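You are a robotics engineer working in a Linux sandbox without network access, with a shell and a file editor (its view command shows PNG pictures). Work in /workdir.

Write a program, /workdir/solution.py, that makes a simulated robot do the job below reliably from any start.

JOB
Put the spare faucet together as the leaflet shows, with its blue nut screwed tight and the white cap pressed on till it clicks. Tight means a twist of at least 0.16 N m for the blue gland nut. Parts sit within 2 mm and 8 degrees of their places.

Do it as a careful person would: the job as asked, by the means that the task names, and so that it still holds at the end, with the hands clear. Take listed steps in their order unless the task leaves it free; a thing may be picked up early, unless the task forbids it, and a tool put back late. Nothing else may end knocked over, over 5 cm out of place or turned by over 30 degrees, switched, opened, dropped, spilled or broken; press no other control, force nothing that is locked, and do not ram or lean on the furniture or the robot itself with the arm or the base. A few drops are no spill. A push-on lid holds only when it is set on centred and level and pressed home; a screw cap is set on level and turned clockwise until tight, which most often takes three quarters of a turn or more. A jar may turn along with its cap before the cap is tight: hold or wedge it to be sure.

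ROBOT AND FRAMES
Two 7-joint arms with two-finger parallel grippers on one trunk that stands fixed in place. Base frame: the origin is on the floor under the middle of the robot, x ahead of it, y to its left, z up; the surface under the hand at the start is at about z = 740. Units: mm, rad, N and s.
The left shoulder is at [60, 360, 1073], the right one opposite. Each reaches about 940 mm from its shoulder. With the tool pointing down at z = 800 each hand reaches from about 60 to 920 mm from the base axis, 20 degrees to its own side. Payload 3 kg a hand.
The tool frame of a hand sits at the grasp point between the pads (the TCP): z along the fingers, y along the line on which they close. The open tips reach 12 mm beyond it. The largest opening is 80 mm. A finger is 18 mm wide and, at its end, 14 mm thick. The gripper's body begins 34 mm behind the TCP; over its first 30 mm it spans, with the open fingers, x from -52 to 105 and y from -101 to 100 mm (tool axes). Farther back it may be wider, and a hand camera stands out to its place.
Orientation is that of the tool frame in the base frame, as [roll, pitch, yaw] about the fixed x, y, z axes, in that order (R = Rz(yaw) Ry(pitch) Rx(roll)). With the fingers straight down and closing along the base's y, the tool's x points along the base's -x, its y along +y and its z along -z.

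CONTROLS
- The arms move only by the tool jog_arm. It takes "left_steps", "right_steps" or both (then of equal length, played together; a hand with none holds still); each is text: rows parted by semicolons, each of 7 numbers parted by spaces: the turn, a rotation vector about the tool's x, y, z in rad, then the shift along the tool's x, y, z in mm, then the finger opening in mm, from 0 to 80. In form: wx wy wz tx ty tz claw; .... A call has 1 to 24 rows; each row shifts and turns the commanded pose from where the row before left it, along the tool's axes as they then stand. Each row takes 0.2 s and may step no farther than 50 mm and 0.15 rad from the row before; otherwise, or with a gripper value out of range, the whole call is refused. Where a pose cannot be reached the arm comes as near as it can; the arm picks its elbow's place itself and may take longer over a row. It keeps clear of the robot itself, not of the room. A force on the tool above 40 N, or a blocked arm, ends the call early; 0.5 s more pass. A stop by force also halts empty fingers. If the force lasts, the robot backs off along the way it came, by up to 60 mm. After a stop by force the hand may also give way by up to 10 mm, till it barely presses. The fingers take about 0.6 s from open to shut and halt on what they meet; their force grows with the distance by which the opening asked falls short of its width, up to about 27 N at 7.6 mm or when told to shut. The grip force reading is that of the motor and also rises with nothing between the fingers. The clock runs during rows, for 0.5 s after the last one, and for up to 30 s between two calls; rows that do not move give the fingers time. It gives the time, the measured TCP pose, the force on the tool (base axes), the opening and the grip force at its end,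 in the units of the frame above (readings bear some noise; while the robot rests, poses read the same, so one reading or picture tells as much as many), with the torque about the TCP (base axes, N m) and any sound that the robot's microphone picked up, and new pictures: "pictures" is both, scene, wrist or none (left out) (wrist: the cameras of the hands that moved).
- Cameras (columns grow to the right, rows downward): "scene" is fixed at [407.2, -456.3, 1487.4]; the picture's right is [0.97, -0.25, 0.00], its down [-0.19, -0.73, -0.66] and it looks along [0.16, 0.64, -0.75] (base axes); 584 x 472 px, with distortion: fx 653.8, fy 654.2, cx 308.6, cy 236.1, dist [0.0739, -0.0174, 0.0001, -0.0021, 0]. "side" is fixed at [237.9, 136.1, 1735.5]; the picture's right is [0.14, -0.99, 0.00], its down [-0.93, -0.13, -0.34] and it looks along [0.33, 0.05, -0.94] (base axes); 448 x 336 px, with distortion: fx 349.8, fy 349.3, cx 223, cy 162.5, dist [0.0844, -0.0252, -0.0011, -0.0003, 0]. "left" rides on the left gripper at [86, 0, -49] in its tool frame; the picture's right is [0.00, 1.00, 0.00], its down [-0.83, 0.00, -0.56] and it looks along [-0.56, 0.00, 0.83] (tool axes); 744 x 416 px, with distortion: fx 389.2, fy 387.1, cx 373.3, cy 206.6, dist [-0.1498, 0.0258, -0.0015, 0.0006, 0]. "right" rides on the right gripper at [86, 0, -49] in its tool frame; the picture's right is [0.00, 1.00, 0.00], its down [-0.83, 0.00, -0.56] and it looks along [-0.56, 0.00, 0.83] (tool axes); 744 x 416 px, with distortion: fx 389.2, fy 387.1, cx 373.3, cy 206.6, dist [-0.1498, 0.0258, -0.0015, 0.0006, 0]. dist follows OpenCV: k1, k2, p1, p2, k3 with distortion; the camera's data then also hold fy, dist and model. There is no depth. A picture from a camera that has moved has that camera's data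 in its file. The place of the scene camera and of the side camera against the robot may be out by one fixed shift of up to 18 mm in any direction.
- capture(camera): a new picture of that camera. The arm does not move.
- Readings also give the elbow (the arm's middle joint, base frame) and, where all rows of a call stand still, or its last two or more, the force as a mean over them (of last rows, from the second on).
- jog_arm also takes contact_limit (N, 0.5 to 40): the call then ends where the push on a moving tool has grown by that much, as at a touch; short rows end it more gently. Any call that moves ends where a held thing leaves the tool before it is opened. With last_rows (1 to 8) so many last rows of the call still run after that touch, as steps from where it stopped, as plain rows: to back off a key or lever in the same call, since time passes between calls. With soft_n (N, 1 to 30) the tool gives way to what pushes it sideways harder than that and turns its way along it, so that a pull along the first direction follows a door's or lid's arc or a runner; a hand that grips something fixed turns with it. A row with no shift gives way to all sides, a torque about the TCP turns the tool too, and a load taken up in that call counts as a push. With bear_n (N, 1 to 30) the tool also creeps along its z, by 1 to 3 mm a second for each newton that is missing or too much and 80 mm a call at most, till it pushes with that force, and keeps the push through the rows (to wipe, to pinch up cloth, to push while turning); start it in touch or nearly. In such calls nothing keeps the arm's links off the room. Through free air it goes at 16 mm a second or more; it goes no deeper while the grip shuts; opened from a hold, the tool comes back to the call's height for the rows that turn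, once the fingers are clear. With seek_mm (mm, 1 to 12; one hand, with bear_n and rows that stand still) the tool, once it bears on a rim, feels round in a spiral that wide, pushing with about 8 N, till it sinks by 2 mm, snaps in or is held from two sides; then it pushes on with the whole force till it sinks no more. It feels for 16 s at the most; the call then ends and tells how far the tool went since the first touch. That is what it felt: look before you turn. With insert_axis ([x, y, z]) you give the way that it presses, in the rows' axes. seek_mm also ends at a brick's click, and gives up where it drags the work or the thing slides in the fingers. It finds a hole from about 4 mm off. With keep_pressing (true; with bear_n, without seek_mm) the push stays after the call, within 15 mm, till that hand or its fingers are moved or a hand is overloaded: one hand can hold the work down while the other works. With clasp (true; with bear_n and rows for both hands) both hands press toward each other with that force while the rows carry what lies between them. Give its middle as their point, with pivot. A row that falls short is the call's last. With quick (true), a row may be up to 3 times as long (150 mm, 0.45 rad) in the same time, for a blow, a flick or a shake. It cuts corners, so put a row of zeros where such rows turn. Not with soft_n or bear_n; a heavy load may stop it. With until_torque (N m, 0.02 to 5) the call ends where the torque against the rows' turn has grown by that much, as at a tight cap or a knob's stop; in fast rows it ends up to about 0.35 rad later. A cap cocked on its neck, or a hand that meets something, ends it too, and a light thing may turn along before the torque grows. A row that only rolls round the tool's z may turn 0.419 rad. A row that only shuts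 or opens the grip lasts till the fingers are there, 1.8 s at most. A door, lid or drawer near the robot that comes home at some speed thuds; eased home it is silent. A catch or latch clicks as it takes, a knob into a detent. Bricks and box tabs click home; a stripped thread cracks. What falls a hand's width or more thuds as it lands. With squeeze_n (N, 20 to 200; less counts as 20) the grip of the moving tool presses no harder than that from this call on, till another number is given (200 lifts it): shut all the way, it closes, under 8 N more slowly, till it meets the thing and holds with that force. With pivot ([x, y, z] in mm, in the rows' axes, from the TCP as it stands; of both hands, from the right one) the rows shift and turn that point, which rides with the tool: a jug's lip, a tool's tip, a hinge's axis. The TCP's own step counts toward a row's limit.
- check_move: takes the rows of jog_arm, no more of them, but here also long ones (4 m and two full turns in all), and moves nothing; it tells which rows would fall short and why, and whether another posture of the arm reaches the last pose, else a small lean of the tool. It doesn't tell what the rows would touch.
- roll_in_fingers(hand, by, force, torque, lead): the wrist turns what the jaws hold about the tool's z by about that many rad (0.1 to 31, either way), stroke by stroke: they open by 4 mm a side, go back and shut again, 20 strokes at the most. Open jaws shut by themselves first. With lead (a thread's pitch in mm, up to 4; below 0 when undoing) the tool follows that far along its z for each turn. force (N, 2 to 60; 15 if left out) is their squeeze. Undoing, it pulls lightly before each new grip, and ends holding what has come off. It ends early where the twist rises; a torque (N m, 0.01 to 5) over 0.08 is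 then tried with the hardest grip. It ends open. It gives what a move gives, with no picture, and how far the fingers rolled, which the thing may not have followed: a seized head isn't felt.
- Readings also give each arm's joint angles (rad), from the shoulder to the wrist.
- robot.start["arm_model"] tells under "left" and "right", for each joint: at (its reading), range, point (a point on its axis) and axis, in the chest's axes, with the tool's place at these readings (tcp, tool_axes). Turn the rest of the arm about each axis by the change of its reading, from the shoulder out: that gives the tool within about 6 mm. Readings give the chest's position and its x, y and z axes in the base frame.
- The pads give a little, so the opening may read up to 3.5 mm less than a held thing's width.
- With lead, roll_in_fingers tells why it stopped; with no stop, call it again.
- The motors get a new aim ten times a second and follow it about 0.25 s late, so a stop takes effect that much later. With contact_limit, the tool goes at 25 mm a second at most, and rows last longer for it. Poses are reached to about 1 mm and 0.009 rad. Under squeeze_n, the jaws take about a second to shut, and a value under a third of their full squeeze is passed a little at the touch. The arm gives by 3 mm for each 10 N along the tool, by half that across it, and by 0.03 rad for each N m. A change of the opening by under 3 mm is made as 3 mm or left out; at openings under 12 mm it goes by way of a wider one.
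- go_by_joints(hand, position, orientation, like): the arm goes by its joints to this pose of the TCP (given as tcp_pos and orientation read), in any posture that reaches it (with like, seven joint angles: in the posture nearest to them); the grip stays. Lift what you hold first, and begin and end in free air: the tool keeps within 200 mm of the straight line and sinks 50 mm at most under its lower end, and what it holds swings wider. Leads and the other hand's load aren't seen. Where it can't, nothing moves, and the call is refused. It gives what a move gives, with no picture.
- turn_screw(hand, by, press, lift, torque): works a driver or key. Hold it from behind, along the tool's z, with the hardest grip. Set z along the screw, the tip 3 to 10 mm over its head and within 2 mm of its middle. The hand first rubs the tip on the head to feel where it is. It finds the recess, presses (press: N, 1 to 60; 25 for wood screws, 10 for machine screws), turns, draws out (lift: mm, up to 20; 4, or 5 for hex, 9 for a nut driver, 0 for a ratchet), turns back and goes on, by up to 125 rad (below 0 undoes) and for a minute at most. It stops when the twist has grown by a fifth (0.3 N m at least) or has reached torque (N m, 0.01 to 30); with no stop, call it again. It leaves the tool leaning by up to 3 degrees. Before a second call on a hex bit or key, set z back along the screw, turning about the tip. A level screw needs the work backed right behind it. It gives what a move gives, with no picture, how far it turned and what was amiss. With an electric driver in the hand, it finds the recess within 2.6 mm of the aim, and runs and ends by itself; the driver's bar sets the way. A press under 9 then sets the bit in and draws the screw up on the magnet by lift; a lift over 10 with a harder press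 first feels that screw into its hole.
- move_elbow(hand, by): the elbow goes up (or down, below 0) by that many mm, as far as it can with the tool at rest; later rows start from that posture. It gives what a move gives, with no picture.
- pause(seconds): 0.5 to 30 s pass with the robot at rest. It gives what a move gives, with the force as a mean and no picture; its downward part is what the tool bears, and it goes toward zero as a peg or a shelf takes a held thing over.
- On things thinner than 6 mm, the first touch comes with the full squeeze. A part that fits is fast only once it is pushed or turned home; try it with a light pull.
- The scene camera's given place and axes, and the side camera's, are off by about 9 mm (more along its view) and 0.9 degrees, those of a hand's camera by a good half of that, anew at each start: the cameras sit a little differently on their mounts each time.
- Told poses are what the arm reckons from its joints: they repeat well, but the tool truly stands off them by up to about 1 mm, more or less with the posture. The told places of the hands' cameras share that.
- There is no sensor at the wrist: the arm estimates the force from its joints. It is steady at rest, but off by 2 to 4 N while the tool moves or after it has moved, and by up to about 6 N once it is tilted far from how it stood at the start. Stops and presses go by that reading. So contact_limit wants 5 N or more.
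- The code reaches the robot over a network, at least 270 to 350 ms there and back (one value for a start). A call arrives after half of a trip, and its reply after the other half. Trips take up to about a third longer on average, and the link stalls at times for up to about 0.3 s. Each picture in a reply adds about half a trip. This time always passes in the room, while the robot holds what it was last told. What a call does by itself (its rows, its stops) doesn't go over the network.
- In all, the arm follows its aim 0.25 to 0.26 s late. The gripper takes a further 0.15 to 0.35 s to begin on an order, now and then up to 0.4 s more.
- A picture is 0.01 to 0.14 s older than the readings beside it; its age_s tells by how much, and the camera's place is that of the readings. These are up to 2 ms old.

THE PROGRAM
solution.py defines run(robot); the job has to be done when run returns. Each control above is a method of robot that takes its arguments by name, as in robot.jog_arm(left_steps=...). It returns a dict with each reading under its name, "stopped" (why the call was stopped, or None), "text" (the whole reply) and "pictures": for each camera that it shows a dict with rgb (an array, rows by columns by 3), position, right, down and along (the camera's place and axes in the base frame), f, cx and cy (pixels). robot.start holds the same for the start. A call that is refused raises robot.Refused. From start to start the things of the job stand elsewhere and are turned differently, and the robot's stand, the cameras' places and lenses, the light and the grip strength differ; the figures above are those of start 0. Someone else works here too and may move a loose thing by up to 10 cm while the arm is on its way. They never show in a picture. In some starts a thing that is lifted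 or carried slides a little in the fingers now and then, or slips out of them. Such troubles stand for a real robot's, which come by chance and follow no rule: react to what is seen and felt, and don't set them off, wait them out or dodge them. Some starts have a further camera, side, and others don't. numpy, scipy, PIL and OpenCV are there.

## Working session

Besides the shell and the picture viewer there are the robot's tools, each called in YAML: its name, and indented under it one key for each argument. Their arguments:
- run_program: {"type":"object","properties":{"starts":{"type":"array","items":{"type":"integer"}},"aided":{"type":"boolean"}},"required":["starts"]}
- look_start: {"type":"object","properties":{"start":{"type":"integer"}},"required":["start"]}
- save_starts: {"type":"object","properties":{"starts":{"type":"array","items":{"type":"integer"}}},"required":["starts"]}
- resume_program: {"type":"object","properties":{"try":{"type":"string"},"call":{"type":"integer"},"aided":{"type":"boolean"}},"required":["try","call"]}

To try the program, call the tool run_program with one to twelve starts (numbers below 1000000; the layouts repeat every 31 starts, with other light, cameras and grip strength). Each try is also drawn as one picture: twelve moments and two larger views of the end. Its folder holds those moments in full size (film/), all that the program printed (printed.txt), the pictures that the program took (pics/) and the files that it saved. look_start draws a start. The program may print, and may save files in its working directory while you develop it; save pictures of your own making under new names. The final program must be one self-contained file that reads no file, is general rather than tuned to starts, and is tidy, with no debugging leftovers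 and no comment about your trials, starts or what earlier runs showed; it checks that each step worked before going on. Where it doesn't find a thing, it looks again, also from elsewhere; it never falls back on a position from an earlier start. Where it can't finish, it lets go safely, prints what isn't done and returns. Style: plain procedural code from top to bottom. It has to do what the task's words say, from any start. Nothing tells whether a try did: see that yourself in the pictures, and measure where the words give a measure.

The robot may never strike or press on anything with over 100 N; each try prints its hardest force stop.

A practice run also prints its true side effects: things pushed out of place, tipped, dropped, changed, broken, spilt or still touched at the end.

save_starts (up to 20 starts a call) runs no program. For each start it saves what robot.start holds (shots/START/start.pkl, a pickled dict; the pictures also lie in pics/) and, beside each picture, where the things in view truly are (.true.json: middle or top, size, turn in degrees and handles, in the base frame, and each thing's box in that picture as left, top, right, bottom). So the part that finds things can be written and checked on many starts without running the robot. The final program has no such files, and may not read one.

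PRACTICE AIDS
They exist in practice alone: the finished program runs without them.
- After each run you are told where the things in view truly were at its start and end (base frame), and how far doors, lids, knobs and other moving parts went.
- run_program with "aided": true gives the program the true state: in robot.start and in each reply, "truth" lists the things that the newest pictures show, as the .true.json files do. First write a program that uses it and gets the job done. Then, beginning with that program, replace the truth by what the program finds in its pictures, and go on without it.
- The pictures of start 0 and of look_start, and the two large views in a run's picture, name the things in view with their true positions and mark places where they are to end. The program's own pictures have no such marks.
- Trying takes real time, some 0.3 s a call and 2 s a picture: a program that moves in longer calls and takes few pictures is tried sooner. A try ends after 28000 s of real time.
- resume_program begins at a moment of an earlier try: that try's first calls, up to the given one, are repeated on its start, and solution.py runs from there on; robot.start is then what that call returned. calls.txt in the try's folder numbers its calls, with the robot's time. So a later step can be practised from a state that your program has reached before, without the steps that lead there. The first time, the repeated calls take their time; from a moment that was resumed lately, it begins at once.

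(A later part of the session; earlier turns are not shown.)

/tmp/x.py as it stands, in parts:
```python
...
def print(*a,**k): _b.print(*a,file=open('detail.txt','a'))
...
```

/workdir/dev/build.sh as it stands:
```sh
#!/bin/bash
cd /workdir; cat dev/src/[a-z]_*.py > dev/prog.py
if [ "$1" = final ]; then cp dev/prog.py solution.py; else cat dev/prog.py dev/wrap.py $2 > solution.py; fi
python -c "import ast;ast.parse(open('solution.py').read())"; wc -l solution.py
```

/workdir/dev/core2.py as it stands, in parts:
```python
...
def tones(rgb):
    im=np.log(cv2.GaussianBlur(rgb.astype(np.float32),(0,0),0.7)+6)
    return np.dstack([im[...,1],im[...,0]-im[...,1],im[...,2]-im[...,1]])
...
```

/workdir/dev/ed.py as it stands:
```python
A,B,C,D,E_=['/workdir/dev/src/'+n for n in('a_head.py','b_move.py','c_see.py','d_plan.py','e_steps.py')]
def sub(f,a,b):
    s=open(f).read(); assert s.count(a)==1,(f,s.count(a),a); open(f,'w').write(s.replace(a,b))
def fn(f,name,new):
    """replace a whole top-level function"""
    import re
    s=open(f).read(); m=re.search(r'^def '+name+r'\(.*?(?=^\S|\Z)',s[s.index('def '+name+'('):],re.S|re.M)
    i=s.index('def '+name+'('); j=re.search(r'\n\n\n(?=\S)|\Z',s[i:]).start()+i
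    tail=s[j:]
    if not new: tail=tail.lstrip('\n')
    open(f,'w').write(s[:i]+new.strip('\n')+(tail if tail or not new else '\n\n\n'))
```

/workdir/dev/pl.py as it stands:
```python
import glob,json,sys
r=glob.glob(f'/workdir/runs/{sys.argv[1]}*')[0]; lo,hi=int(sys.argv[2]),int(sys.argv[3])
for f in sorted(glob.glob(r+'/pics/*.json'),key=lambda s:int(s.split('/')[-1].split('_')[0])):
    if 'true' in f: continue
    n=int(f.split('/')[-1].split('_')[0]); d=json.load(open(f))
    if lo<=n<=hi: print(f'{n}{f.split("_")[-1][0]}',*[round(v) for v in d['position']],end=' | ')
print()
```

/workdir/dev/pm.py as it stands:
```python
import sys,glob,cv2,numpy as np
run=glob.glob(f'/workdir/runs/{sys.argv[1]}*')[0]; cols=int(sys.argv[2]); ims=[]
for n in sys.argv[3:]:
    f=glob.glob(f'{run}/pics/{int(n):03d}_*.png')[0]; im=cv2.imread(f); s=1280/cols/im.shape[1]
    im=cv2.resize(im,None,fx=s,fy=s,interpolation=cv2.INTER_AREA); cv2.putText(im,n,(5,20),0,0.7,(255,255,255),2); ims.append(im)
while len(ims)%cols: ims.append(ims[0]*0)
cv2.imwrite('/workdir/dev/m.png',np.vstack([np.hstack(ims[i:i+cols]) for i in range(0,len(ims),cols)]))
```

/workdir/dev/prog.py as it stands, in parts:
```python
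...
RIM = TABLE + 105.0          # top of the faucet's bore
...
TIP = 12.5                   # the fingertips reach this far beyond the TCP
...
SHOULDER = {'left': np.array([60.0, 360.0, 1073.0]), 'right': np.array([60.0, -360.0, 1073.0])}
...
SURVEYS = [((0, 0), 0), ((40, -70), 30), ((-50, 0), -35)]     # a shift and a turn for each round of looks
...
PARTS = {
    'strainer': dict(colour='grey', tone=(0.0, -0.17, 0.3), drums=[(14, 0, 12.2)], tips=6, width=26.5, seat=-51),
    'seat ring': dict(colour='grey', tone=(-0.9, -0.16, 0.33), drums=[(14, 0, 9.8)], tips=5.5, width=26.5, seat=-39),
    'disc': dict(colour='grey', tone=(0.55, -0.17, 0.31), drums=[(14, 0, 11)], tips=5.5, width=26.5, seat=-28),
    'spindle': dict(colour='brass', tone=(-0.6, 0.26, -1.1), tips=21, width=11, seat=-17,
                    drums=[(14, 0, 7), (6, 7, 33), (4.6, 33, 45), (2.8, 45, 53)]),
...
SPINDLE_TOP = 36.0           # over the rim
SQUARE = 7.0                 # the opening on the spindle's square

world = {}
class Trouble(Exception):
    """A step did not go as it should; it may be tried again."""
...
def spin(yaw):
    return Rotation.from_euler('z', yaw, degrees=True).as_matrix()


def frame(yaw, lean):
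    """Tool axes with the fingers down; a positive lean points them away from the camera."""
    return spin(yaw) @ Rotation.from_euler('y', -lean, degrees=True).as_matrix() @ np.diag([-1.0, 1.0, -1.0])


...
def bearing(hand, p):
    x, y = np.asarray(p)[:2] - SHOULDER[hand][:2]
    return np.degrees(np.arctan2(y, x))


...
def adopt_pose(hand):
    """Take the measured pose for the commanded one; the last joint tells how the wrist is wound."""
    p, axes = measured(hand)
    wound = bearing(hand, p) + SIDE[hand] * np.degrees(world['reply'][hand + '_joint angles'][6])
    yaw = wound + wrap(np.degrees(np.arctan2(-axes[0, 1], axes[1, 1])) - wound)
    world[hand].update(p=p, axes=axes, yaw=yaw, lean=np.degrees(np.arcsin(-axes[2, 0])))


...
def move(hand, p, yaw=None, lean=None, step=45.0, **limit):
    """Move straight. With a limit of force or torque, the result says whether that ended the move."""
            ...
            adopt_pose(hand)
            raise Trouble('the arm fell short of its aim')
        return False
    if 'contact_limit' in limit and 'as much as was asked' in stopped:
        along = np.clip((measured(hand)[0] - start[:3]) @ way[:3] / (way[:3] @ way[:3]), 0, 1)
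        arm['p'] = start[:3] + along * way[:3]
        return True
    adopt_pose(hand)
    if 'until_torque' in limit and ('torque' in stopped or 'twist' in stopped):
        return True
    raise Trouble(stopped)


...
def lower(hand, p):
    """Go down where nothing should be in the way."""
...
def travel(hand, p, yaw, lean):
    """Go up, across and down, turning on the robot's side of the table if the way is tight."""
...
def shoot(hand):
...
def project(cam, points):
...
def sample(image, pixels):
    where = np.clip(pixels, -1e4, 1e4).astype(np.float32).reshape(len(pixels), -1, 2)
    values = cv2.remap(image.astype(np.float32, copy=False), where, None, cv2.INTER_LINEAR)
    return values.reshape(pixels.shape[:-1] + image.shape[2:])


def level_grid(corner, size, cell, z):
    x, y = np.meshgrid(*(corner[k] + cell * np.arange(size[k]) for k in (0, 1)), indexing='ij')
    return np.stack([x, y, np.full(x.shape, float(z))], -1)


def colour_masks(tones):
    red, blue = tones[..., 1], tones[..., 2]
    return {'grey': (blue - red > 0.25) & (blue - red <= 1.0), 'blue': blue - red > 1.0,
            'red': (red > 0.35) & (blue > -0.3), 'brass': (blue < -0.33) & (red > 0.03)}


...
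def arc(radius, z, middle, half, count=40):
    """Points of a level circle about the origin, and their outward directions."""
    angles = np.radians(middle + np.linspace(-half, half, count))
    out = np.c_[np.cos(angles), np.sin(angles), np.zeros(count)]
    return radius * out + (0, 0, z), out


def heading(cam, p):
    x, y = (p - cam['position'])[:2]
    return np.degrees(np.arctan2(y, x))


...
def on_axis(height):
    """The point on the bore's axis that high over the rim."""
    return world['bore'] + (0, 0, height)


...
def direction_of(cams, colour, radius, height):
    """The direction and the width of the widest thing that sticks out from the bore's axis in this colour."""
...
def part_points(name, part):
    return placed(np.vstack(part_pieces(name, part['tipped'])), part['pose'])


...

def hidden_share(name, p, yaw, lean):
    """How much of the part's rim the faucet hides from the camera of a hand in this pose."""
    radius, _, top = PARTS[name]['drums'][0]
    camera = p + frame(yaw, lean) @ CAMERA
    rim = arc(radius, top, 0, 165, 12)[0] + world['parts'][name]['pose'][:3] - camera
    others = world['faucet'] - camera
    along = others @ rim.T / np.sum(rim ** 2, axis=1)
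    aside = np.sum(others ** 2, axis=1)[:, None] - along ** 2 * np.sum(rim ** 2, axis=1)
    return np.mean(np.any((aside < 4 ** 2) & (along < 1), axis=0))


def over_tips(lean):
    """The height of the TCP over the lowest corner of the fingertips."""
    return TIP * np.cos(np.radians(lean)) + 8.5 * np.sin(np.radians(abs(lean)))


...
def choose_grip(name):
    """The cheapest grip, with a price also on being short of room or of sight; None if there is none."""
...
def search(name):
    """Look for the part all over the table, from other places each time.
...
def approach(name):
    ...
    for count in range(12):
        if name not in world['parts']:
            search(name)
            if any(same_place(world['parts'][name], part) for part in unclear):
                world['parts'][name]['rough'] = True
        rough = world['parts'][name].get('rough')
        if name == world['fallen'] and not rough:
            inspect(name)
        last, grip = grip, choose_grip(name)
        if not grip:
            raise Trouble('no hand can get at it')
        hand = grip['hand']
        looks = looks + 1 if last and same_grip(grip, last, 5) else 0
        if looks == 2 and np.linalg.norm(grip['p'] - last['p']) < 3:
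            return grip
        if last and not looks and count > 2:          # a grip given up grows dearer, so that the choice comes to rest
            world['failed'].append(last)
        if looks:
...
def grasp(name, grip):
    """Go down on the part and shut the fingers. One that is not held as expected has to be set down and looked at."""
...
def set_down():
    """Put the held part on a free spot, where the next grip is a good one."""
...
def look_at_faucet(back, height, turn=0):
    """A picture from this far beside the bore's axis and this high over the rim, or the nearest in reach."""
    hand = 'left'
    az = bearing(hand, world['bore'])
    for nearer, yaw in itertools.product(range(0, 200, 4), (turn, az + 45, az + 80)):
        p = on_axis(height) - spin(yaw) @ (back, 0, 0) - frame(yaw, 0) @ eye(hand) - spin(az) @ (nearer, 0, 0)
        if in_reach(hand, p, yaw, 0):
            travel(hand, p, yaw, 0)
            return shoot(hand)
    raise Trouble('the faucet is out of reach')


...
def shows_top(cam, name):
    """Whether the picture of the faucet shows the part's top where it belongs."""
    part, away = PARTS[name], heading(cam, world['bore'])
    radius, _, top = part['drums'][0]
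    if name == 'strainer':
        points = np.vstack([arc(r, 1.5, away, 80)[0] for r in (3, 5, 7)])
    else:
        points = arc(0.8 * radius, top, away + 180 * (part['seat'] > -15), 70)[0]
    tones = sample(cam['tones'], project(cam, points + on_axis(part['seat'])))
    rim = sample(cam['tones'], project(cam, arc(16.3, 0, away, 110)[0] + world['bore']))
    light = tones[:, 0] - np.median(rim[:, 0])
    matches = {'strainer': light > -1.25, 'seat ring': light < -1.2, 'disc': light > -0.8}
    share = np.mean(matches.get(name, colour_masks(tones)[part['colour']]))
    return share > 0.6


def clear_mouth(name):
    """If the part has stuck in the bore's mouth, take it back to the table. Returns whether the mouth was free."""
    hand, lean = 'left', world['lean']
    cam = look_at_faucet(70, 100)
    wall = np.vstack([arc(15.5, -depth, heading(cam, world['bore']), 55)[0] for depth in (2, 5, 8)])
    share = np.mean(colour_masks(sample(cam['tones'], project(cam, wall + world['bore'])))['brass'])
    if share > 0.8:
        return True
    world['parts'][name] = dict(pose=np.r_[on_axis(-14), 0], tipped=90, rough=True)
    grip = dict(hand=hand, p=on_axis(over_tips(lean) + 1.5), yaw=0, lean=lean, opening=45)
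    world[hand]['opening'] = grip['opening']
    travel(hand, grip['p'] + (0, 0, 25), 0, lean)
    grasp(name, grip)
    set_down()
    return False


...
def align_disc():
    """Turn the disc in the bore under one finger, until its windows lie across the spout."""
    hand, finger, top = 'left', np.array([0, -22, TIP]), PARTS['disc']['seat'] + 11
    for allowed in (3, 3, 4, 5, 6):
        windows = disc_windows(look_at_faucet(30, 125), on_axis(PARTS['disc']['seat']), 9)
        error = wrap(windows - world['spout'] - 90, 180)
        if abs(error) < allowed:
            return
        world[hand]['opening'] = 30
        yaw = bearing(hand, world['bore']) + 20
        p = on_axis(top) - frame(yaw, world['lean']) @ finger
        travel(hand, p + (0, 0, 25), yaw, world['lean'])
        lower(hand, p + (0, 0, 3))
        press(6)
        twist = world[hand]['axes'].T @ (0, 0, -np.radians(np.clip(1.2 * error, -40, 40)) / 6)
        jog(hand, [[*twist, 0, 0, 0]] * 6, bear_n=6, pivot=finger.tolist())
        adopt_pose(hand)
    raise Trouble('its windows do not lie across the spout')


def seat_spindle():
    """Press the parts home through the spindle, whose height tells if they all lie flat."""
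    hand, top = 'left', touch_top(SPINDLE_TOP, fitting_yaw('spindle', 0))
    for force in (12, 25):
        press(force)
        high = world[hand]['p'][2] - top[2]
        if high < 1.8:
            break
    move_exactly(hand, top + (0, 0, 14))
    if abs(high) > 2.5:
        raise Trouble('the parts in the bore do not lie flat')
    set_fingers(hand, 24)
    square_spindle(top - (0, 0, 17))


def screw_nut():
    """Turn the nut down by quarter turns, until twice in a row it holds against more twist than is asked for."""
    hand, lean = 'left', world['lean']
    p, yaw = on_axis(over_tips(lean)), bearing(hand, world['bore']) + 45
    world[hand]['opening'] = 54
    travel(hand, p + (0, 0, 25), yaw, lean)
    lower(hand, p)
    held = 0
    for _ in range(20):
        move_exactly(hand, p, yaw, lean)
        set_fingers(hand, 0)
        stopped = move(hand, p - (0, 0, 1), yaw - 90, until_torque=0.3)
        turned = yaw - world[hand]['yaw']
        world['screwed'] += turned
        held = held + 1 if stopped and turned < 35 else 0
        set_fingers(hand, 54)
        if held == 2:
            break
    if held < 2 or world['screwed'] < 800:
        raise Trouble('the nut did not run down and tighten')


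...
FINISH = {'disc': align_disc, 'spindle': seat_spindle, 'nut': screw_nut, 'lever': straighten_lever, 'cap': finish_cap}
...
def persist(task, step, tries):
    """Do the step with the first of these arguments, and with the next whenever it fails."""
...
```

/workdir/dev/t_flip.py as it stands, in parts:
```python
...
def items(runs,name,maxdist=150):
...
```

```bash
cd /workdir; cat runs/0[4-6]*/log.txt | grep "press<seat_spindle" | sed -E 's/.*, ([0-9.]+)\] y.*/\1/' | sort -n | awk '{a[NR]=$1} END{print NR, a[1],a[2],a[3],a[int(NR/4)],a[int(NR/2)],a[int(3*NR/4)],a[NR-2],a[NR-1],a[NR]}'
cat > dev/t_bore.py <<'E'
import glob,pickle,sys,numpy as np
exec(open('dev/prog.py').read())
def load(f):
    d=pickle.load(open(f,'rb')); p=dict(d['pic']); p['rgb']=cv2.imdecode(p['rgb'],1)
    class R:
        def capture(s,camera): return {'pictures':{camera:p}}
    world.update(d['world']); world['robot']=R(); world[d['hand']]=d['arm']
    return shoot(d['hand']),d
KEY={'strainer':'strainer','seat ring':'seat ring','disc':'valve disc'}
if __name__=='__main__':
    out=[]
    for f in sorted(glob.glob('runs/0[3-6]*/p*_look_at_faucet.pkl')):
        if not any(k in f for k in('_strainer_','_seatring_','_disc_')): continue
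        try: cam,d=load(f)
        except Exception as e: continue
        if cam['position'][2]<RIM+108 or not d['truth']: continue
        inb=[n for n,k in KEY.items() for t in d['truth'] if k in t['name'] and np.hypot(*(np.array(t['centre'][:2])-world['bore'][:2]))<5 and t['centre'][2]<826 and t['tilt']%180<15]
        grid=level_grid((-16,-16),(65,65),0.5,0); R_=spin(heading(cam,world['bore']))
        out.append(dict(f=f,inb=inb,todo=world['todo'][0],cam={k:cam[k] for k in('position','axes','matrix','dist')},bore=world['bore'],px=project(cam,world['bore'])))
        c=np.maximum(np.round(out[-1]['px']).astype(int)-80,0); o=out[-1]; o['cam']['matrix']=cam['matrix']-np.array([[0,0,c[0]],[0,0,c[1]],[0,0,0]])
        for k in('tones','soft'): o['cam'][k]=cam[k][c[1]:c[1]+160,c[0]:c[0]+160].copy()
    pickle.dump(out,open('/tmp/bore.pkl','wb'))
    import collections; print(collections.Counter((o['todo'],tuple(o['inb'])) for o in out))
E
python dev/t_bore.py
```

```text
48 890.4 890.4 890.5 892.2 892.5 892.7 893.6 893.7 894.0
Counter({('disc', ('strainer', 'seat ring', 'disc')): 119, ('strainer', ('strainer',)): 67, ('seat ring', ('strainer', 'seat ring')): 63, ('strainer', ()): 12, ('disc', ('strainer', 'seat ring')): 12, ('seat ring', ('strainer',)): 7, ('seat ring', ()): 6})
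```

```bash
cd /workdir; cat > dev/t_bore2.py <<'E'
import pickle,sys,numpy as np
exec(open('dev/prog.py').read())
D=pickle.load(open('/tmp/bore.pkl','rb'))
def feat(o,name):
    cam=o['cam']; world['bore']=o['bore']; part=PARTS[name]; away=heading(cam,world['bore']); radius,_,top=part['drums'][0]
    points=np.vstack([arc(r,1.5,away,80)[0] for r in(3,5,7)]) if name=='strainer' else arc(0.8*radius,top,away,70)[0]
    t=sample(cam['tones'],project(cam,points+on_axis(part['seat']))); rim=sample(cam['tones'],project(cam,arc(16.3,0,away,110)[0]+world['bore']))
    return np.median(t[:,0])-np.median(rim[:,0]), np.median(t[:,0]), np.median(t[:,2]-t[:,1]), np.hypot(*(cam['position']-world['bore'])[:2])
for name,k in(('strainer',0),('seat ring',1),('disc',2)):
    for lab,n in(('neg',k),('pos',k+1)):
        F=np.array([feat(o,name) for o in D if len(o['inb'])==n and not (n==0 and o['todo']!='strainer')])
        print(name,lab,len(F),*[np.percentile(F[:,j],[0,5,50,95,100]).round(2) for j in range(4)],sep=' ')
def crop(o):
    cam=o['cam']; g=level_grid((-20,-20),(106,106),0.38,0)@spin(heading(cam,o['bore'])).T+o['bore']+(0,0,-29)
    im=sample(cam['soft'],project(cam,g))[...,::-1]; return np.clip(255*(im/255)**0.6,0,255).astype(np.uint8)
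rows=[]
for n,name in((0,'strainer'),(1,'seat ring'),(2,'seat ring'),(3,'disc')):
    S=sorted([o for o in D if len(o['inb'])==n and not(n==0 and o['todo']!='strainer')],key=lambda o:feat(o,name)[0]); idx=np.r_[0:5,np.linspace(6,len(S)-6,2).astype(int),len(S)-5:len(S)]
    rows.append(np.hstack([crop(S[i]) for i in idx]))
cv2.imwrite('dev/m.png',np.vstack(rows))
E
python dev/t_bore2.py
```

```text
strainer neg 12 [-1.92 -1.91 -1.8   0.13  0.29] [-1.74 -1.73 -1.64  0.13  0.27] [-1.   -0.98 -0.88  0.45  0.48] [29.22 29.27 29.68 30.05 30.15]
strainer pos 74 [-2.31 -1.05 -0.86 -0.74 -0.68] [-2.17 -0.9  -0.68 -0.53 -0.47] [-0.35 -0.31 -0.2  -0.03  0.48] [16.91 25.86 29.9  36.65 50.52]
seat ring neg 74 [-2.54 -1.61 -1.1  -1.   -0.89] [-2.44 -1.44 -0.94 -0.76 -0.71] [-1.02 -0.79 -0.52 -0.07  0.45] [16.91 25.86 29.9  36.65 50.52]
seat ring pos 75 [-2.17 -2.07 -1.86 -0.    0.41] [-2.   -1.91 -1.66  0.07  0.45] [0.23 0.27 0.31 0.42 0.53] [17.09 26.76 29.89 36.6  49.85]
disc neg 75 [-1.71 -1.55 -1.2  -0.03  0.43] [-1.55 -1.36 -1.04  0.1   0.46] [-1.56 -1.31 -0.96  0.38  0.47] [17.09 26.76 29.89 36.6  49.85]
disc pos 119 [-0.37 -0.33 -0.25 -0.17 -0.12] [-0.23 -0.18 -0.06  0.06  0.08] [0.32 0.34 0.37 0.38 0.39] [16.05 27.18 29.98 36.59 49.64]
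```

View /workdir/dev/m.png

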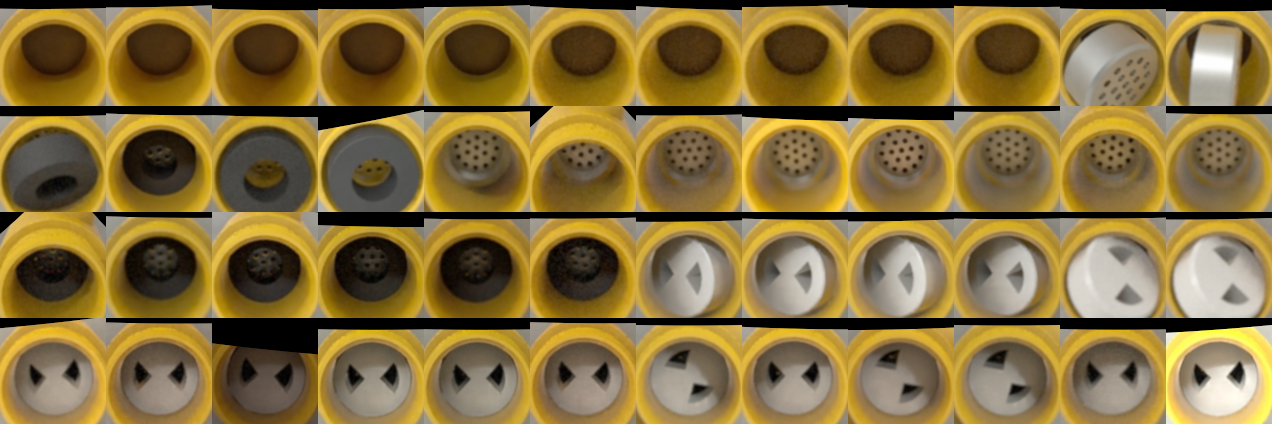

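```bash
cd /workdir; python dev/pl.py 064_start6026 618 760; python dev/pm.py 064_start6026 3 $(ls runs/064_start6026/pics | grep png | awk -F_ '$1+0>618 && $1+0<735{print $1+0}' | sort -n | head -9); awk '$1>=620 && $1<=680{printf "%s:%s%s ",$1,$2,($4=="jog_arm"?"":" "$4)}' runs/064_start6026/calls.txt
```

```text
618l 352 33 846 | 648l 640 70 966 | 669l 690 357 863 | 672l 690 357 829 | 693l 374 46 862 | 696l 375 46 830 | 718l 610 70 982 | 724l 530 -56 863 | 726l 531 -56 830 | 744l 609 71 981 | 
620:916.2 621:917.2 622:918.2 623:919.2 624:924.8 625:926.7 626:928.1 627:931.5 628:933.5 629:934.5 630:936.9 631:938.4 632:940.4 633:941.6 634:943.2 635:944.2 636:944.5 capture 637:946.5 638:946.8 capture 639:948.5 640:950.3 641:951.7 642:953.7 643:956.7 644:957.7 645:958.7 646:959.7 647:960.7 648:961.7 649:962.7 650:963.7 651:964.7 652:970.3 653:972.1 654:973.7 655:975.1 656:976.1 657:977.1 658:978.1 659:979.1 660:979.4 capture 661:982.5 662:984.1 663:985.1 664:986.0 665:987.0 666:987.4 capture 667:989.2 668:989.5 capture 669:991.1 670:992.9 671:993.9 672:996.0 673:997.9 674:1000.6 675:1001.6 676:1002.5 677:1008.1 678:1010.1 679:1012.1 680:1013.4 
```

View /workdir/dev/m.png

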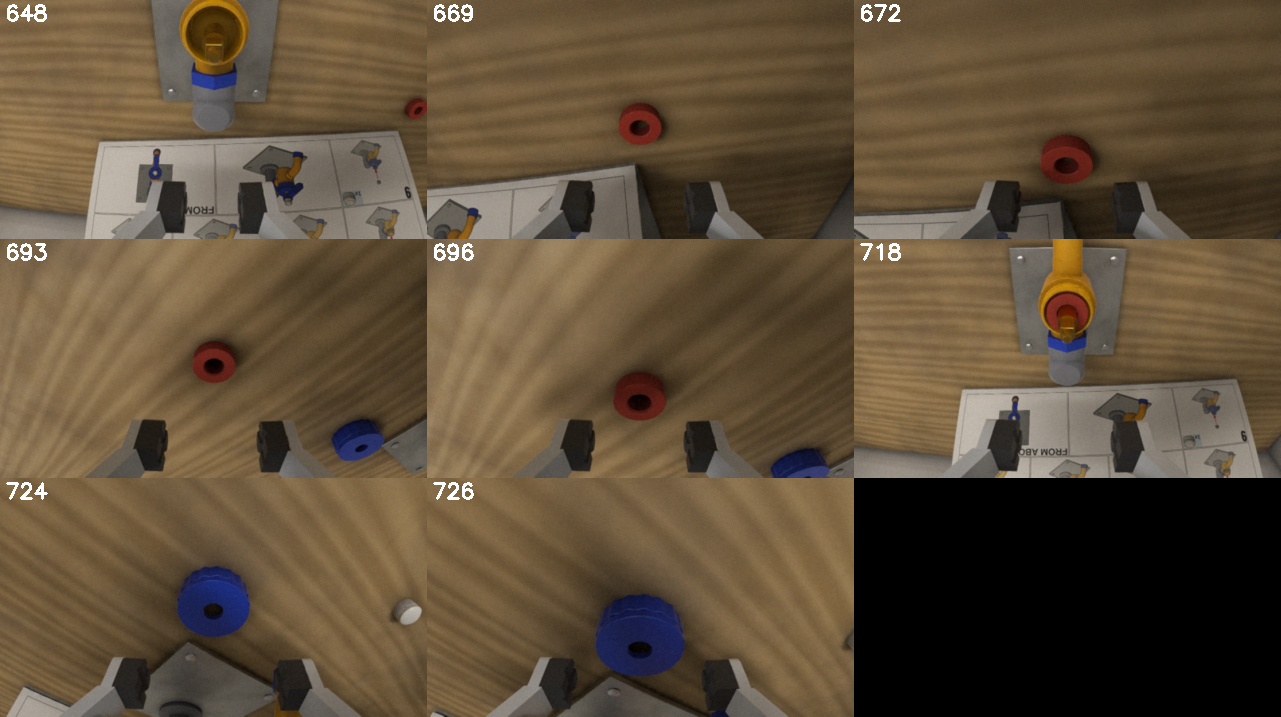

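```bash
cd /workdir; awk '$1>=606 && $1<=636{printf "%s:%s%s ",$1,$2,($4=="jog_arm"?"":" "$4)}' runs/064_start6026/calls.txt; echo; grep -n "packing\|take<\|grasp" runs/065_start6026/log.txt | awk -F'[: ]' '$2>510 && $2<540' | cut -c1-200 | head -14; grep -A16 -m1 "^52[0-9] .*grasp" runs/065_start6026/log.txt | cut -c1-190
```

```text
606:893.8 607:895.4 608:896.8 609:898.5 610:901.4 611:902.9 612:903.2 capture 613:904.8 614:905.8 615:906.1 capture 616:907.7 617:909.5 618:911.4 619:913.4 620:916.2 621:917.2 622:918.2 623:919.2 624:924.8 625:926.7 626:928.1 627:931.5 628:933.5 629:934.5 630:936.9 631:938.4 632:940.4 633:941.6 634:943.2 635:944.2 636:944.5 capture 
464:524 773.2 move<take<fit<persist l [774.9, 343.0, 781.0] y-9.8 l-0.4 F[1.1, -0.4, 2.0] Tz-0.24 o43.6 e[ 357  300 1195]   
465:525 775.0 move<lower<grasp<take l [775.0, 342.5, 758.9] y-9.8 l-0.5 F[0.2, -1.2, 3.1] Tz-0.03 o43.6 e[ 362  301 1181] {'contact_limit': 9}  
466:526 776.6 set_fingers<grasp<take<fit l [775.0, 342.5, 758.4] y-9.8 l-0.4 F[1.2, -1.4, 1.8] Tz-0.06 o26.6 e[ 363  301 1181]   
525 775.0 move<lower<grasp<take l [775.0, 342.5, 758.9] y-9.8 l-0.5 F[0.2, -1.2, 3.1] Tz-0.03 o43.6 e[ 362  301 1181] {'contact_limit': 9}  
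526 776.6 set_fingers<grasp<take<fit l [775.0, 342.5, 758.4] y-9.8 l-0.4 F[1.2, -1.4, 1.8] Tz-0.06 o26.6 e[ 363  301 1181]   
527 778.6 move<glide<rise<take l [775.7, 342.6, 925.7] y-9.8 l-0.5 F[-0.6, 0.1, 0.2] Tz-0.21 o26.6 e[ 320  303 1262]   
528 781.5 move<glide<travel<put_on l [671.4, 70.5, 925.9] y0.2 l-0.3 F[0.1, 2.3, 1.9] Tz-0.1 o26.6 e[ 252  217 1295]   
529 782.5 move<glide<travel<put_on l [670.5, 70.4, 912.4] y0.2 l-0.3 F[1.3, 0.0, 2.6] Tz-0.06 o26.6 e[ 255  214 1291]   
530 783.5 move<settle<travel<put_on l [670.4, 69.5, 911.2] y0.2 l-0.3 F[2.1, -0.1, 2.2] Tz-0.02 o26.6 e[ 255  214 1291]   
531 784.5 move<settle<travel<put_on l [669.0, 70.7, 911.2] y0.2 l-0.3 F[1.2, -0.9, 0.5] Tz-0.08 o26.6 e[ 254  214 1292]   
532 785.5 move<settle<travel<put_on l [669.0, 70.5, 911.1] y0.2 l-0.3 F[1.2, -0.9, 0.4] Tz-0.08 o26.6 e[ 254  214 1292]   
533 786.5 move<move_exactly<put_on<fit l [669.2, 70.1, 902.3] y0.2 l-0.3 F[0.1, -0.5, 0.8] Tz-0.02 o26.6 e[ 257  213 1288]   
534 787.5 move<settle<move_exactly<put_on l [670.3, 69.9, 900.7] y0.2 l-0.3 F[0.6, 1.2, 0.9] Tz-0.05 o26.6 e[ 258  212 1287]   
535 788.5 move<settle<move_exactly<put_on l [669.3, 70.2, 901.6] y0.2 l-0.3 F[0.5, 0.1, 0.8] Tz-0.06 o26.6 e[ 257  213 1288]   
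536 794.1 move<put_on<fit<persist l [669.4, 70.7, 865.5] y0.2 l-0.3 F[2.2, -0.8, 0.2] Tz-0.01 o26.6 e[ 267  206 1273] {'contact_limit': 7}  
537 795.8 move<put_on<fit<persist l [669.7, 70.5, 858.2] y0.2 l-0.3 F[-0.6, 0.8, 3.3] Tz-0.08 o26.6 e[ 269  205 1270] {'contact_limit': 7}  
538 797.4 set_fingers<let_go<put_on<fit l [668.6, 70.7, 858.0] y0.2 l-0.3 F[0.8, -0.4, -0.1] Tz-0.23 o43.6 e[ 269  205 1271]   
539 798.8 move<glide<rise<let_go l [668.9, 70.8, 924.4] y0.2 l-0.2 F[0.0, -0.8, -0.6] Tz-0.11 o43.6 e[ 251  219 1297]   
540 800.0 move<glide<travel<look_at_faucet l [696.5, 70.5, 930.8] y0.2 l-0.3 F[-0.8, -1.3, 0.5] Tz0.02 o43.6 e[ 268  217 1280]   
541 801.0 move<settle<travel<look_at_faucet l [696.6, 70.2, 932.2] y0.2 l-0.3 F[-0.9, -1.3, 1.4] Tz-0.04 o43.6 e[ 267  217 1281]   
```

```bash
cd /workdir; cat > solution.py <<'E'
def run(robot):
    s=robot.start
    print({k:s[k] for k in s if k.startswith('left_') and 'joint' not in k or k in('clock','stopped')})
    robot.capture(camera='left')
E
```

```text
(no output)
```

resume_program:
  try: "064_start6026"
  call: 625
  aided: true

```text
start 6026: the program ran to its end; ended at 927 s after 1 calls; force stops 1, the hardest at 40 N; side effects: tp packing is still touched; picture: runs/066_start6026/film.png
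truly, at the start (base frame, mm): steel strainer cup middle [557.0, 96.0, 746.0], turned 28.0 degrees; black seat ring middle [786.0, -147.0, 745.0], turned 68.0 degrees; white valve disc middle [610.0, 246.0, 745.0], turned 123.0 degrees; brass spindle middle [684.0, -167.0, 766.0], turned 132.0 degrees; red packing ring middle [775.0, 342.0, 745.0], turned 171.0 degrees; blue faucet lever middle [562.0, -191.0, 746.0], turned 3.0 degrees; blue gland nut middle [596.0, -1.0, 748.0], turned 24.0 degrees; white lever cap middle [507.0, 122.0, 746.0], turned 149.0 degrees
truly, at the end (base frame, mm): steel strainer cup middle [670.0, 70.0, 800.0], turned 109.0 degrees; black seat ring middle [669.0, 70.0, 811.0], turned 92.0 degrees; white valve disc middle [670.0, 70.0, 822.0], turned -91.0 degrees; brass spindle middle [670.0, 71.0, 854.0], turned 89.0 degrees; red packing ring middle [669.0, 71.0, 846.0], turned -179.0 degrees; blue faucet lever middle [562.0, -191.0, 746.0], turned 3.0 degrees; blue gland nut middle [596.0, -1.0, 748.0], turned 24.0 degrees; white lever cap middle [507.0, 122.0, 746.0], turned 149.0 degrees; faucet leaflet middle [920.0, 127.0, 873.0], turned -87.0 degrees; fan wheel middle [570.0, -460.0, 761.0], turned -90.0 degrees
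{'stopped': 'stopped in row 5 (left hand): the force on the tool passed its limit at 40 N (the readings are from after the stop); the commanded pose is now the measured one', 'clock': 926.7, 'left_tcp_pos': [669.7, 70.8, 858.3], 'left_orientation': [3.14, -0.005, 3.14], 'left_contact_force': [2.3, 0.4, 1.0], 'left_wrist_torque': [-0.16, 0.19, -0.02], 'left_opening': 26.6, 'left_gripper_force': 36.0, 'left_elbow': [275.9, 218.9, 1273.0]}
```

resume_program:
  try: "064_start6026"
  call: 626
  aided: true

```text
start 6026: the program ran to its end; ended at 929 s after 1 calls; force stops 1, the hardest at 40 N; side effects: tp packing is still touched; picture: runs/067_start6026/film.png
truly, at the start (base frame, mm): steel strainer cup middle [557.0, 96.0, 746.0], turned 28.0 degrees; black seat ring middle [786.0, -147.0, 745.0], turned 68.0 degrees; white valve disc middle [610.0, 246.0, 745.0], turned 123.0 degrees; brass spindle middle [684.0, -167.0, 766.0], turned 132.0 degrees; red packing ring middle [775.0, 342.0, 745.0], turned 171.0 degrees; blue faucet lever middle [562.0, -191.0, 746.0], turned 3.0 degrees; blue gland nut middle [596.0, -1.0, 748.0], turned 24.0 degrees; white lever cap middle [507.0, 122.0, 746.0], turned 149.0 degrees
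truly, at the end (base frame, mm): brass spindle middle [670.0, 70.0, 854.0], turned 89.0 degrees; red packing ring middle [669.0, 70.0, 913.0], turned -179.0 degrees; blue faucet lever middle [562.0, -191.0, 746.0], turned 3.0 degrees; blue gland nut middle [596.0, -1.0, 748.0], turned 24.0 degrees; faucet leaflet middle [920.0, 127.0, 873.0], turned -87.0 degrees; fan wheel middle [570.0, -460.0, 761.0], turned -90.0 degrees
{'stopped': None, 'clock': 928.1, 'left_tcp_pos': [668.9, 70.4, 925.8], 'left_orientation': [3.138, -0.005, 3.14], 'left_contact_force': [0.5, -1.2, 0.9], 'left_wrist_torque': [0.13, 0.18, -0.29], 'left_opening': 26.6, 'left_gripper_force': 36.0, 'left_elbow': [256.9, 231.9, 1300.0]}
```

```bash
cd /workdir; cp dev/final_v3.py solution.py; ls -d runs/06[67]*; ls runs/06[67]*/pics | tail
```

```text
runs/066_start6026
runs/067_start6026
runs/066_start6026/pics:
684_left.json
684_left.png

runs/067_start6026/pics:
686_left.json
686_left.png
```

```bash
cd /workdir; python - <<'E'
import sys; sys.path.insert(0,'dev')
from ed import *
# 1 in-bore check by brightness and colour
sub(E_,"""    light = tones[:, 0] - np.median(rim[:, 0])
    matches = {'strainer': light > -1.25, 'seat ring': light < -1.2, 'disc': light > -0.8}
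    share = np.mean(matches.get(name, colour_masks(tones)[part['colour']]))
    return share > 0.6
""","""    light, grey = tones[:, 0] - np.median(rim[:, 0]), tones[:, 2] - tones[:, 1]
    matches = {'strainer': light + grey > -1.85, 'seat ring': grey - light > 1.4, 'disc': light + grey > -0.8}
    return np.mean(matches.get(name, colour_masks(tones)[part['colour']])) > 0.6
""")
# 2 a part that was missed at first
sub(D,"def hidden_share(name, p, yaw, lean):","""def unmap(name):
    \"\"\"A part that the first looks missed stands in the map as a small obstacle of its own; take that out.\"\"\"
    gaps = cdist(world['fixed'][:, :2], part_points(name, world['parts'][name])[::3, :2]).min(axis=1)
    if gaps.min() < 5 and not np.any((gaps > 45) & (gaps < 55)):
        world['fixed'] = world['fixed'][gaps > 45]


def hidden_share(name, p, yaw, lean):""")
sub(D,"        last, grip = grip, choose_grip(name)\n","        unmap(name)\n        last, grip = grip, choose_grip(name)\n")
# 3 push what sticks too deep to grip
sub(A,"SQUARE = 7.0 ","FINGER = np.array([0.0, -22.0, TIP])      # the tip of one finger in the tool frame, at an opening of 30\nSQUARE = 7.0 ")
fn(E_,'clear_mouth','''
def finger_over_bore(height):
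    """Bring one fingertip over the bore; returns the TCP that puts it on the axis, that high over the rim."""
    hand, yaw = 'left', bearing('left', world['bore']) + 20
    p = on_axis(height) - frame(yaw, world['lean']) @ FINGER
    world[hand]['opening'] = 30
    travel(hand, p + (0, 0, 8 - height), yaw, world['lean'])
    return p


def clear_mouth(name):
    """A part that has stuck in the bore's mouth goes back to the table or, if too deep to grip, is pushed on.

    Returns whether it may be in its place.
    """
    hand, lean = 'left', world['lean']
    cam = look_at_faucet(70, 100)
    wall = np.vstack([arc(15.5, -depth, heading(cam, world['bore']), 55)[0] for depth in (2, 5, 8)])
    if np.mean(colour_masks(sample(cam['tones'], project(cam, wall + world['bore'])))['brass']) > 0.8:
        return True
    world['parts'][name] = dict(pose=np.r_[on_axis(-14), 0], tipped=90, rough=True)
    grip = dict(hand=hand, p=on_axis(over_tips(lean) + 1.5), yaw=0, lean=lean, opening=45)
    world[hand]['opening'] = grip['opening']
    travel(hand, grip['p'] + (0, 0, 25), 0, lean)
    try:
        grasp(name, grip)
    except Trouble:
        del world['parts'][name]
        move(hand, finger_over_bore(-16), step=1.5, contact_limit=18)
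        return True
    set_down()
    return False
''')
sub(E_,"""    hand, finger, top = 'left', np.array([0, -22, TIP]), PARTS['disc']['seat'] + 11
""","""    hand = 'left'
""")
sub(E_,"""        world[hand]['opening'] = 30
        yaw = bearing(hand, world['bore']) + 20
        p = on_axis(top) - frame(yaw, world['lean']) @ finger
        travel(hand, p + (0, 0, 25), yaw, world['lean'])
        lower(hand, p + (0, 0, 3))
""","""        lower(hand, finger_over_bore(PARTS['disc']['seat'] + 14))
""")
sub(E_,"pivot=finger.tolist()","pivot=FINGER.tolist()")
# 4 height of the spindle
sub(E_,"""    if abs(high) > 2.5:
        raise Trouble('the parts in the bore do not lie flat')""","""    if not -6 < high < 2.5:
        raise Trouble('the parts in the bore do not stack up to their height')""")
E
dev/build.sh dev; awk 'length>120' dev/prog.py; cat > dev/t_bore3.py <<'E'
import pickle,sys,re,numpy as np
s=open('dev/prog.py').read().replace("part['colour']])) > 0.6","part['colour']]))"); exec(s)
D=pickle.load(open('/tmp/bore.pkl','rb'))
for name,k in(('strainer',0),('seat ring',1),('disc',2)):
    for lab,n in(('neg',k),('pos',k+1)):
        F=[]
        for o in D:
            if len(o['inb'])==n and not(n==0 and o['todo']!='strainer'):
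                world['bore']=o['bore']; F.append((round(float(shows_top(o['cam'],name)),2),o['f'][5:18]))
        F.sort(reverse=lab=='neg'); print(name,lab,len(F),' '.join(f'{a}:{b[:3]}' for a,b in F[:16]))
E
python dev/t_bore3.py; cat dev/x_over.py | head -70
```

```text
1525 solution.py
strainer neg 12 1.0:051 1.0:051 0.0:052 0.0:052 0.0:052 0.0:052 0.0:051 0.0:051 0.0:051 0.0:051 0.0:051 0.0:051
strainer pos 74 0.18:052 0.7:034 0.77:042 0.86:031 0.88:031 0.88:033 0.88:033 0.88:042 0.88:045 0.88:053 0.89:035 0.89:035 0.89:065 0.9:034 0.91:031 0.91:040
seat ring neg 74 1.0:052 1.0:052 1.0:042 1.0:034 0.15:053 0.12:045 0.0:065 0.0:065 0.0:065 0.0:065 0.0:062 0.0:062 0.0:062 0.0:062 0.0:062 0.0:062
seat ring pos 75 0.0:051 0.0:051 0.0:052 0.0:052 0.0:052 0.0:052 0.0:052 0.05:052 0.05:052 0.05:052 0.15:051 0.17:051 1.0:031 1.0:031 1.0:031 1.0:033
disc neg 75 1.0:052 1.0:052 1.0:052 1.0:052 1.0:052 1.0:052 1.0:052 1.0:052 1.0:051 1.0:051 1.0:051 1.0:051 0.0:065 0.0:065 0.0:065 0.0:065
disc pos 119 0.9:042 0.9:042 0.9:045 0.9:045 0.9:062 0.93:045 0.93:048 0.93:062 0.93:062 0.95:045 0.95:048 0.97:034 1.0:031 1.0:031 1.0:031 1.0:033

import builtins as _b
def print(*a,**k): _b.print(*a,file=open('detail.txt','a'))
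_put_on=put_on; _dropped=set()
def put_on(name):
    if name in _dropped or name not in _NAMES: return _put_on(name)
    _dropped.add(name); rng=np.random.default_rng(int(world['bore'][0]*1000)+len(name)+len(_dropped))
    top = 0 if 'spindle' in world['todo'] else SPINDLE_TOP; yaw = fitting_yaw(name, world['held']['turned'])
    p=tcp_for(top+12,yaw); h=rng.uniform(0,1); p[2]=p[2]-8+h*(CARRY-p[2]+8); p[:2]+=rng.normal(0,0.7+2*h,2)
    travel('left',p,yaw,world['lean']); set_fingers('left',world['held']['width']+8); set_fingers('left',0)
    r=world['robot'].r.capture(camera='scene'); t=[t for t in r['truth'] if _KEY[name] in t['name']]
    s=f"{name} h{p[2]-RIM:.0f} p{_log['n']} -> "+(f"{np.round(np.array(t[0]['centre'])-on_axis(0)).astype(int).tolist()} t{t[0]['tilt']} y{t[0]['yaw']}" if t else '?')
    _b.print(s); print('#',s)
    raise Trouble('dropped')
_run0=_run
def _run(robot):
    _run0(robot); _b.print([l for l in open('detail.txt') if 'Not done' in l or 'could not' in l])
```

```bash
cd /workdir; python - <<'E'
import sys; sys.path.insert(0,'dev')
from ed import *
sub(E_,"p + (0, 0, 8 - height)","p + (0, 0, 25 - height)")
E
grep capture runs/064_start6030/calls.txt | awk '$1>120{printf "%s ",$1}'; cat > dev/x_res.py <<'E'

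def _run(robot):
    world.clear()
    world.update(robot=robot, reply=robot.start, parts={}, todo=list(PARTS), failed=[], fixed=np.zeros((0, 3)), brought=None, fallen=None, screwed=0.0, heard='')
    for hand in SHOULDER:
        world[hand] = dict(opening=80.0, mount=np.zeros(6)); adopt_pose(hand)
    world['todo']=list(PARTS)[list(PARTS).index(_FROM):]
    persist('prep',prepare, SURVEYS); world['brought']=_FROM; world['parts'].pop(_FROM,None)
    for name in world['todo'][:_COUNT]:
        persist(f'fitting the {name}', fit, [[name]] * 8)
        if name in FINISH: persist(f'finishing the {name}', FINISH[name], [[]] * 3)
        world['todo'].remove(name)
E
(cat dev/x_res.py; echo "_FROM='seat ring'; _COUNT=3") > /tmp/x.py; dev/build.sh dev /tmp/x.py
```

```text
136 147 158 169 179 192 204 219 1538 solution.py
```

resume_program:
  try: "064_start6030"
  call: 147
  aided: true

```text
start 6030: the program ran to its end; ended at 535 s after 218 calls; force stops 0; side effects: none; picture: runs/068_start6030/film.png
truly, at the start (base frame, mm): steel strainer cup middle [733.0, 217.0, 746.0], turned 119.0 degrees; black seat ring middle [596.0, -94.0, 745.0], turned -20.0 degrees; white valve disc middle [612.0, 277.0, 745.0], turned 46.0 degrees; brass spindle middle [680.0, -275.0, 766.0], turned -71.0 degrees; red packing ring middle [845.0, 168.0, 745.0], turned -36.0 degrees; blue faucet lever middle [732.0, -53.0, 746.0], turned -72.0 degrees; blue gland nut middle [548.0, 42.0, 748.0], turned 11.0 degrees; white lever cap middle [655.0, 214.0, 746.0], turned -123.0 degrees
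truly, at the end (base frame, mm): steel strainer cup middle [720.0, 70.0, 800.0], turned 123.0 degrees; black seat ring middle [720.0, 70.0, 811.0], turned 20.0 degrees; white valve disc middle [720.0, 70.0, 822.0], turned 90.0 degrees; brass spindle middle [719.0, 70.0, 854.0], turned -1.0 degrees; red packing ring middle [845.0, 168.0, 745.0], turned -36.0 degrees; blue faucet lever middle [732.0, -53.0, 746.0], turned -72.0 degrees; blue gland nut middle [548.0, 42.0, 748.0], turned 11.0 degrees; white lever cap middle [655.0, 214.0, 746.0], turned -123.0 degrees; faucet leaflet middle [979.0, -15.0, 873.0], turned -90.0 degrees; fan wheel middle [620.0, -460.0, 761.0], turned -90.0 degrees
prepared [720.5  71.1] -180.0 lean 0 missing ['strainer', 'seat ring']
  plan spindle r 10 0 relay 0 w11 680 -271 0 
END None elbow (361, 466.6) q7 1.454 cpu 12 pics 31 todo ['packing ring', 'nut', 'lever', 'cap']
```

```bash
cd /workdir; grep "clear_mouth" runs/068*/log.txt | grep -v settle | cut -c1-200 | head -20
```

```text
50 281.8 move<glide<travel<clear_mouth l [720.7, 70.7, 925.4] y0.1 l0.1 F[-0.8, 0.7, 0.2] Tz-0.06 o44.7 e[ 304  259 1266]   
51 283.0 move<glide<travel<clear_mouth l [720.6, 70.1, 883.8] y0.1 l-0.0 F[-1.7, -0.4, 1.8] Tz-0.08 o44.7 e[ 313  255 1250]   
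53 285.9 move<lower<grasp<clear_mouth l [720.6, 71.3, 859.4] y0.1 l-0.0 F[-0.5, 0.2, 0.3] Tz-0.07 o44.7 e[ 319  253 1240] {'contact_limit': 9}  
54 287.5 set_fingers<grasp<clear_mouth<seen_in_place l [720.6, 71.3, 859.4] y0.1 l-0.0 F[-0.4, 0.0, -0.1] Tz-0.05 o0.0 e[ 319  253 1240]   
55 289.1 set_fingers<grasp<clear_mouth<seen_in_place l [720.6, 71.3, 859.4] y0.1 l-0.0 F[-0.4, 0.0, 0.0] Tz-0.06 o44.7 e[ 319  253 1240]   
59 298.8 move<clear_mouth<seen_in_place<fit l [721.9, 93.5, 846.2] y-3.5 l-0.0 F[-0.3, 0.4, 1.4] Tz-0.04 o29.7 e[ 322  261 1241] {'contact_limit': 18}  
60 300.4 move<clear_mouth<seen_in_place<fit l [721.8, 93.7, 840.8] y-3.5 l-0.0 F[-0.1, -0.6, 1.2] Tz-0.06 o29.7 e[ 324  261 1238] {'contact_limit': 18}  
```

```bash
cd /workdir; cat > dev/t_audit.py <<'E'
import glob,pickle,re,collections,numpy as np
src=open('dev/t_bore.py').read().split("KEY=")[0].replace("exec(open('dev/prog.py').read())","exec(open('dev/prog.py').read().replace(\"part['colour']])) > 0.6\",\"part['colour']]))\"))"); exec(src)
KEY={'strainer':'strainer','seat ring':'seat ring','disc':'valve disc','spindle':'spindle','packing ring':'packing','nut':'gland','lever':'faucet lever','cap':'lever cap'}
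S=collections.defaultdict(list); names=list(PARTS)
for f in sorted(glob.glob('runs/0[3-6]*/p*_look_at_faucet.pkl')):
    if f[5:8] in('051','052','068'): continue
    try: cam,d=load(f)
    except Exception: continue
    if not d['truth'] or not world['todo']: continue
    name=world['todo'][0]; h=cam['position'][2]-RIM; tag=f[5:8]+':'+f.split('start')[1].split('/')[0]
    t=[t for t in d['truth'] if KEY[name] in t['name']]
    on=bool(t) and np.hypot(*(np.array(t[0]['centre'][:2])-world['bore'][:2]))<(35 if name=='lever' else 5) and t[0]['centre'][2]>790
    if h<108:
        wall=np.vstack([arc(15.5,-depth,heading(cam,world['bore']),55)[0] for depth in(2,5,8)])
        S['mouth '+name].append((np.mean(colour_masks(sample(cam['tones'],project(cam,wall+world['bore'])))['brass']),tag))
    elif h>150 and name in('lever','cap'):
        dr,w=direction_of([cam],'blue',52,21); S['lever width '+str(on or name=='cap')].append((w,tag))
    elif name in('spindle','packing ring','nut','cap'):
        S[f'{name} {on}'].append((shows_top(cam,name),tag))
    if on and h>108 and name in('disc','spindle','packing ring','lever') and (h<150 or name=='lever'):
        nxt=names[names.index(name)+1]; S[f'{nxt} absent'].append((shows_top(cam,nxt),tag))
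for k,v in sorted(S.items()):
    v.sort(); print(k,len(v),'low',[f'{a:.2f} {b}' for a,b in v[:3]],'high',[f'{a:.2f} {b}' for a,b in v[-2:]])
sc=[]
for f in glob.glob('runs/0[4-6]*/log.txt'):
    L=[l for l in open(f) if 'screw_nut' in l]; tot=0; y0=None
    for l in L:
        y=float(re.search(r' y(-?[\d.]+)',l).group(1))
        if 'until_torque' in l: tot+=y0-y
        y0=y
    if L: sc.append(round(tot))
print('screwed',sorted(sc))
E
python dev/t_audit.py
```

```text
cap True 54 low ['1.00 031:155', '1.00 033:157', '1.00 033:161'] high ['1.00 065:6026', '1.00 065:6030']
cap absent 109 low ['0.05 033:157', '0.05 033:157', '0.05 033:161'] high ['0.10 062:286', '0.12 047:299']
lever width False 1 low ['0.00 062:251'] high ['0.00 062:251']
lever width True 163 low ['15.43 040:249', '15.43 040:249', '15.43 048:301'] high ['17.24 065:6026', '17.24 065:6030']
mouth disc 20 low ['1.00 053:334', '1.00 053:335', '1.00 053:336'] high ['1.00 065:6030', '1.00 065:6031']
mouth seat ring 20 low ['1.00 053:334', '1.00 053:335', '1.00 053:336'] high ['1.00 065:6030', '1.00 065:6031']
mouth strainer 20 low ['1.00 053:334', '1.00 053:335', '1.00 053:336'] high ['1.00 065:6030', '1.00 065:6031']
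nut True 54 low ['1.00 031:155', '1.00 031:161', '1.00 033:157'] high ['1.00 065:6026', '1.00 065:6030']
nut absent 56 low ['0.00 031:155', '0.00 031:161', '0.00 033:157'] high ['0.00 065:6026', '0.00 065:6030']
packing ring False 2 low ['0.00 062:4003', '0.00 062:4003'] high ['0.00 062:4003', '0.00 062:4003']
packing ring True 56 low ['1.00 031:155', '1.00 031:161', '1.00 033:157'] high ['1.00 065:6026', '1.00 065:6030']
packing ring absent 59 low ['0.00 031:155', '0.00 031:160', '0.00 031:161'] high ['0.00 065:6030', '0.00 065:6031']
spindle False 2 low ['0.00 062:251', '0.00 062:251'] high ['0.00 062:251', '0.00 062:251']
spindle True 59 low ['0.97 031:161', '0.97 033:160', '0.97 034:188'] high ['1.00 065:6030', '1.00 065:6031']
spindle absent 117 low ['0.00 031:155', '0.00 031:160', '0.00 031:161'] high ['0.00 065:6031', '0.05 035:210']
screwed [1071, 1071, 1074, 1076, 1077, 1078, 1078, 1078, 1078, 1079, 1079, 1079, 1079, 1080, 1081, 1081, 1081, 1082, 1082, 1082, 1082, 1082, 1082, 1082, 1082, 1083, 1083, 1084, 1084, 1085, 1085, 1086, 1087, 1088, 1090, 1092, 1094, 1096, 1099, 1099, 1100, 1100, 1100, 1180]
```

```bash
cd /workdir; dev/build.sh final; cp solution.py dev/final_v4.py; md5sum solution.py
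```

```text
1470 solution.py
c483a91a31453f6b1f726ae88287252c  solution.py
```

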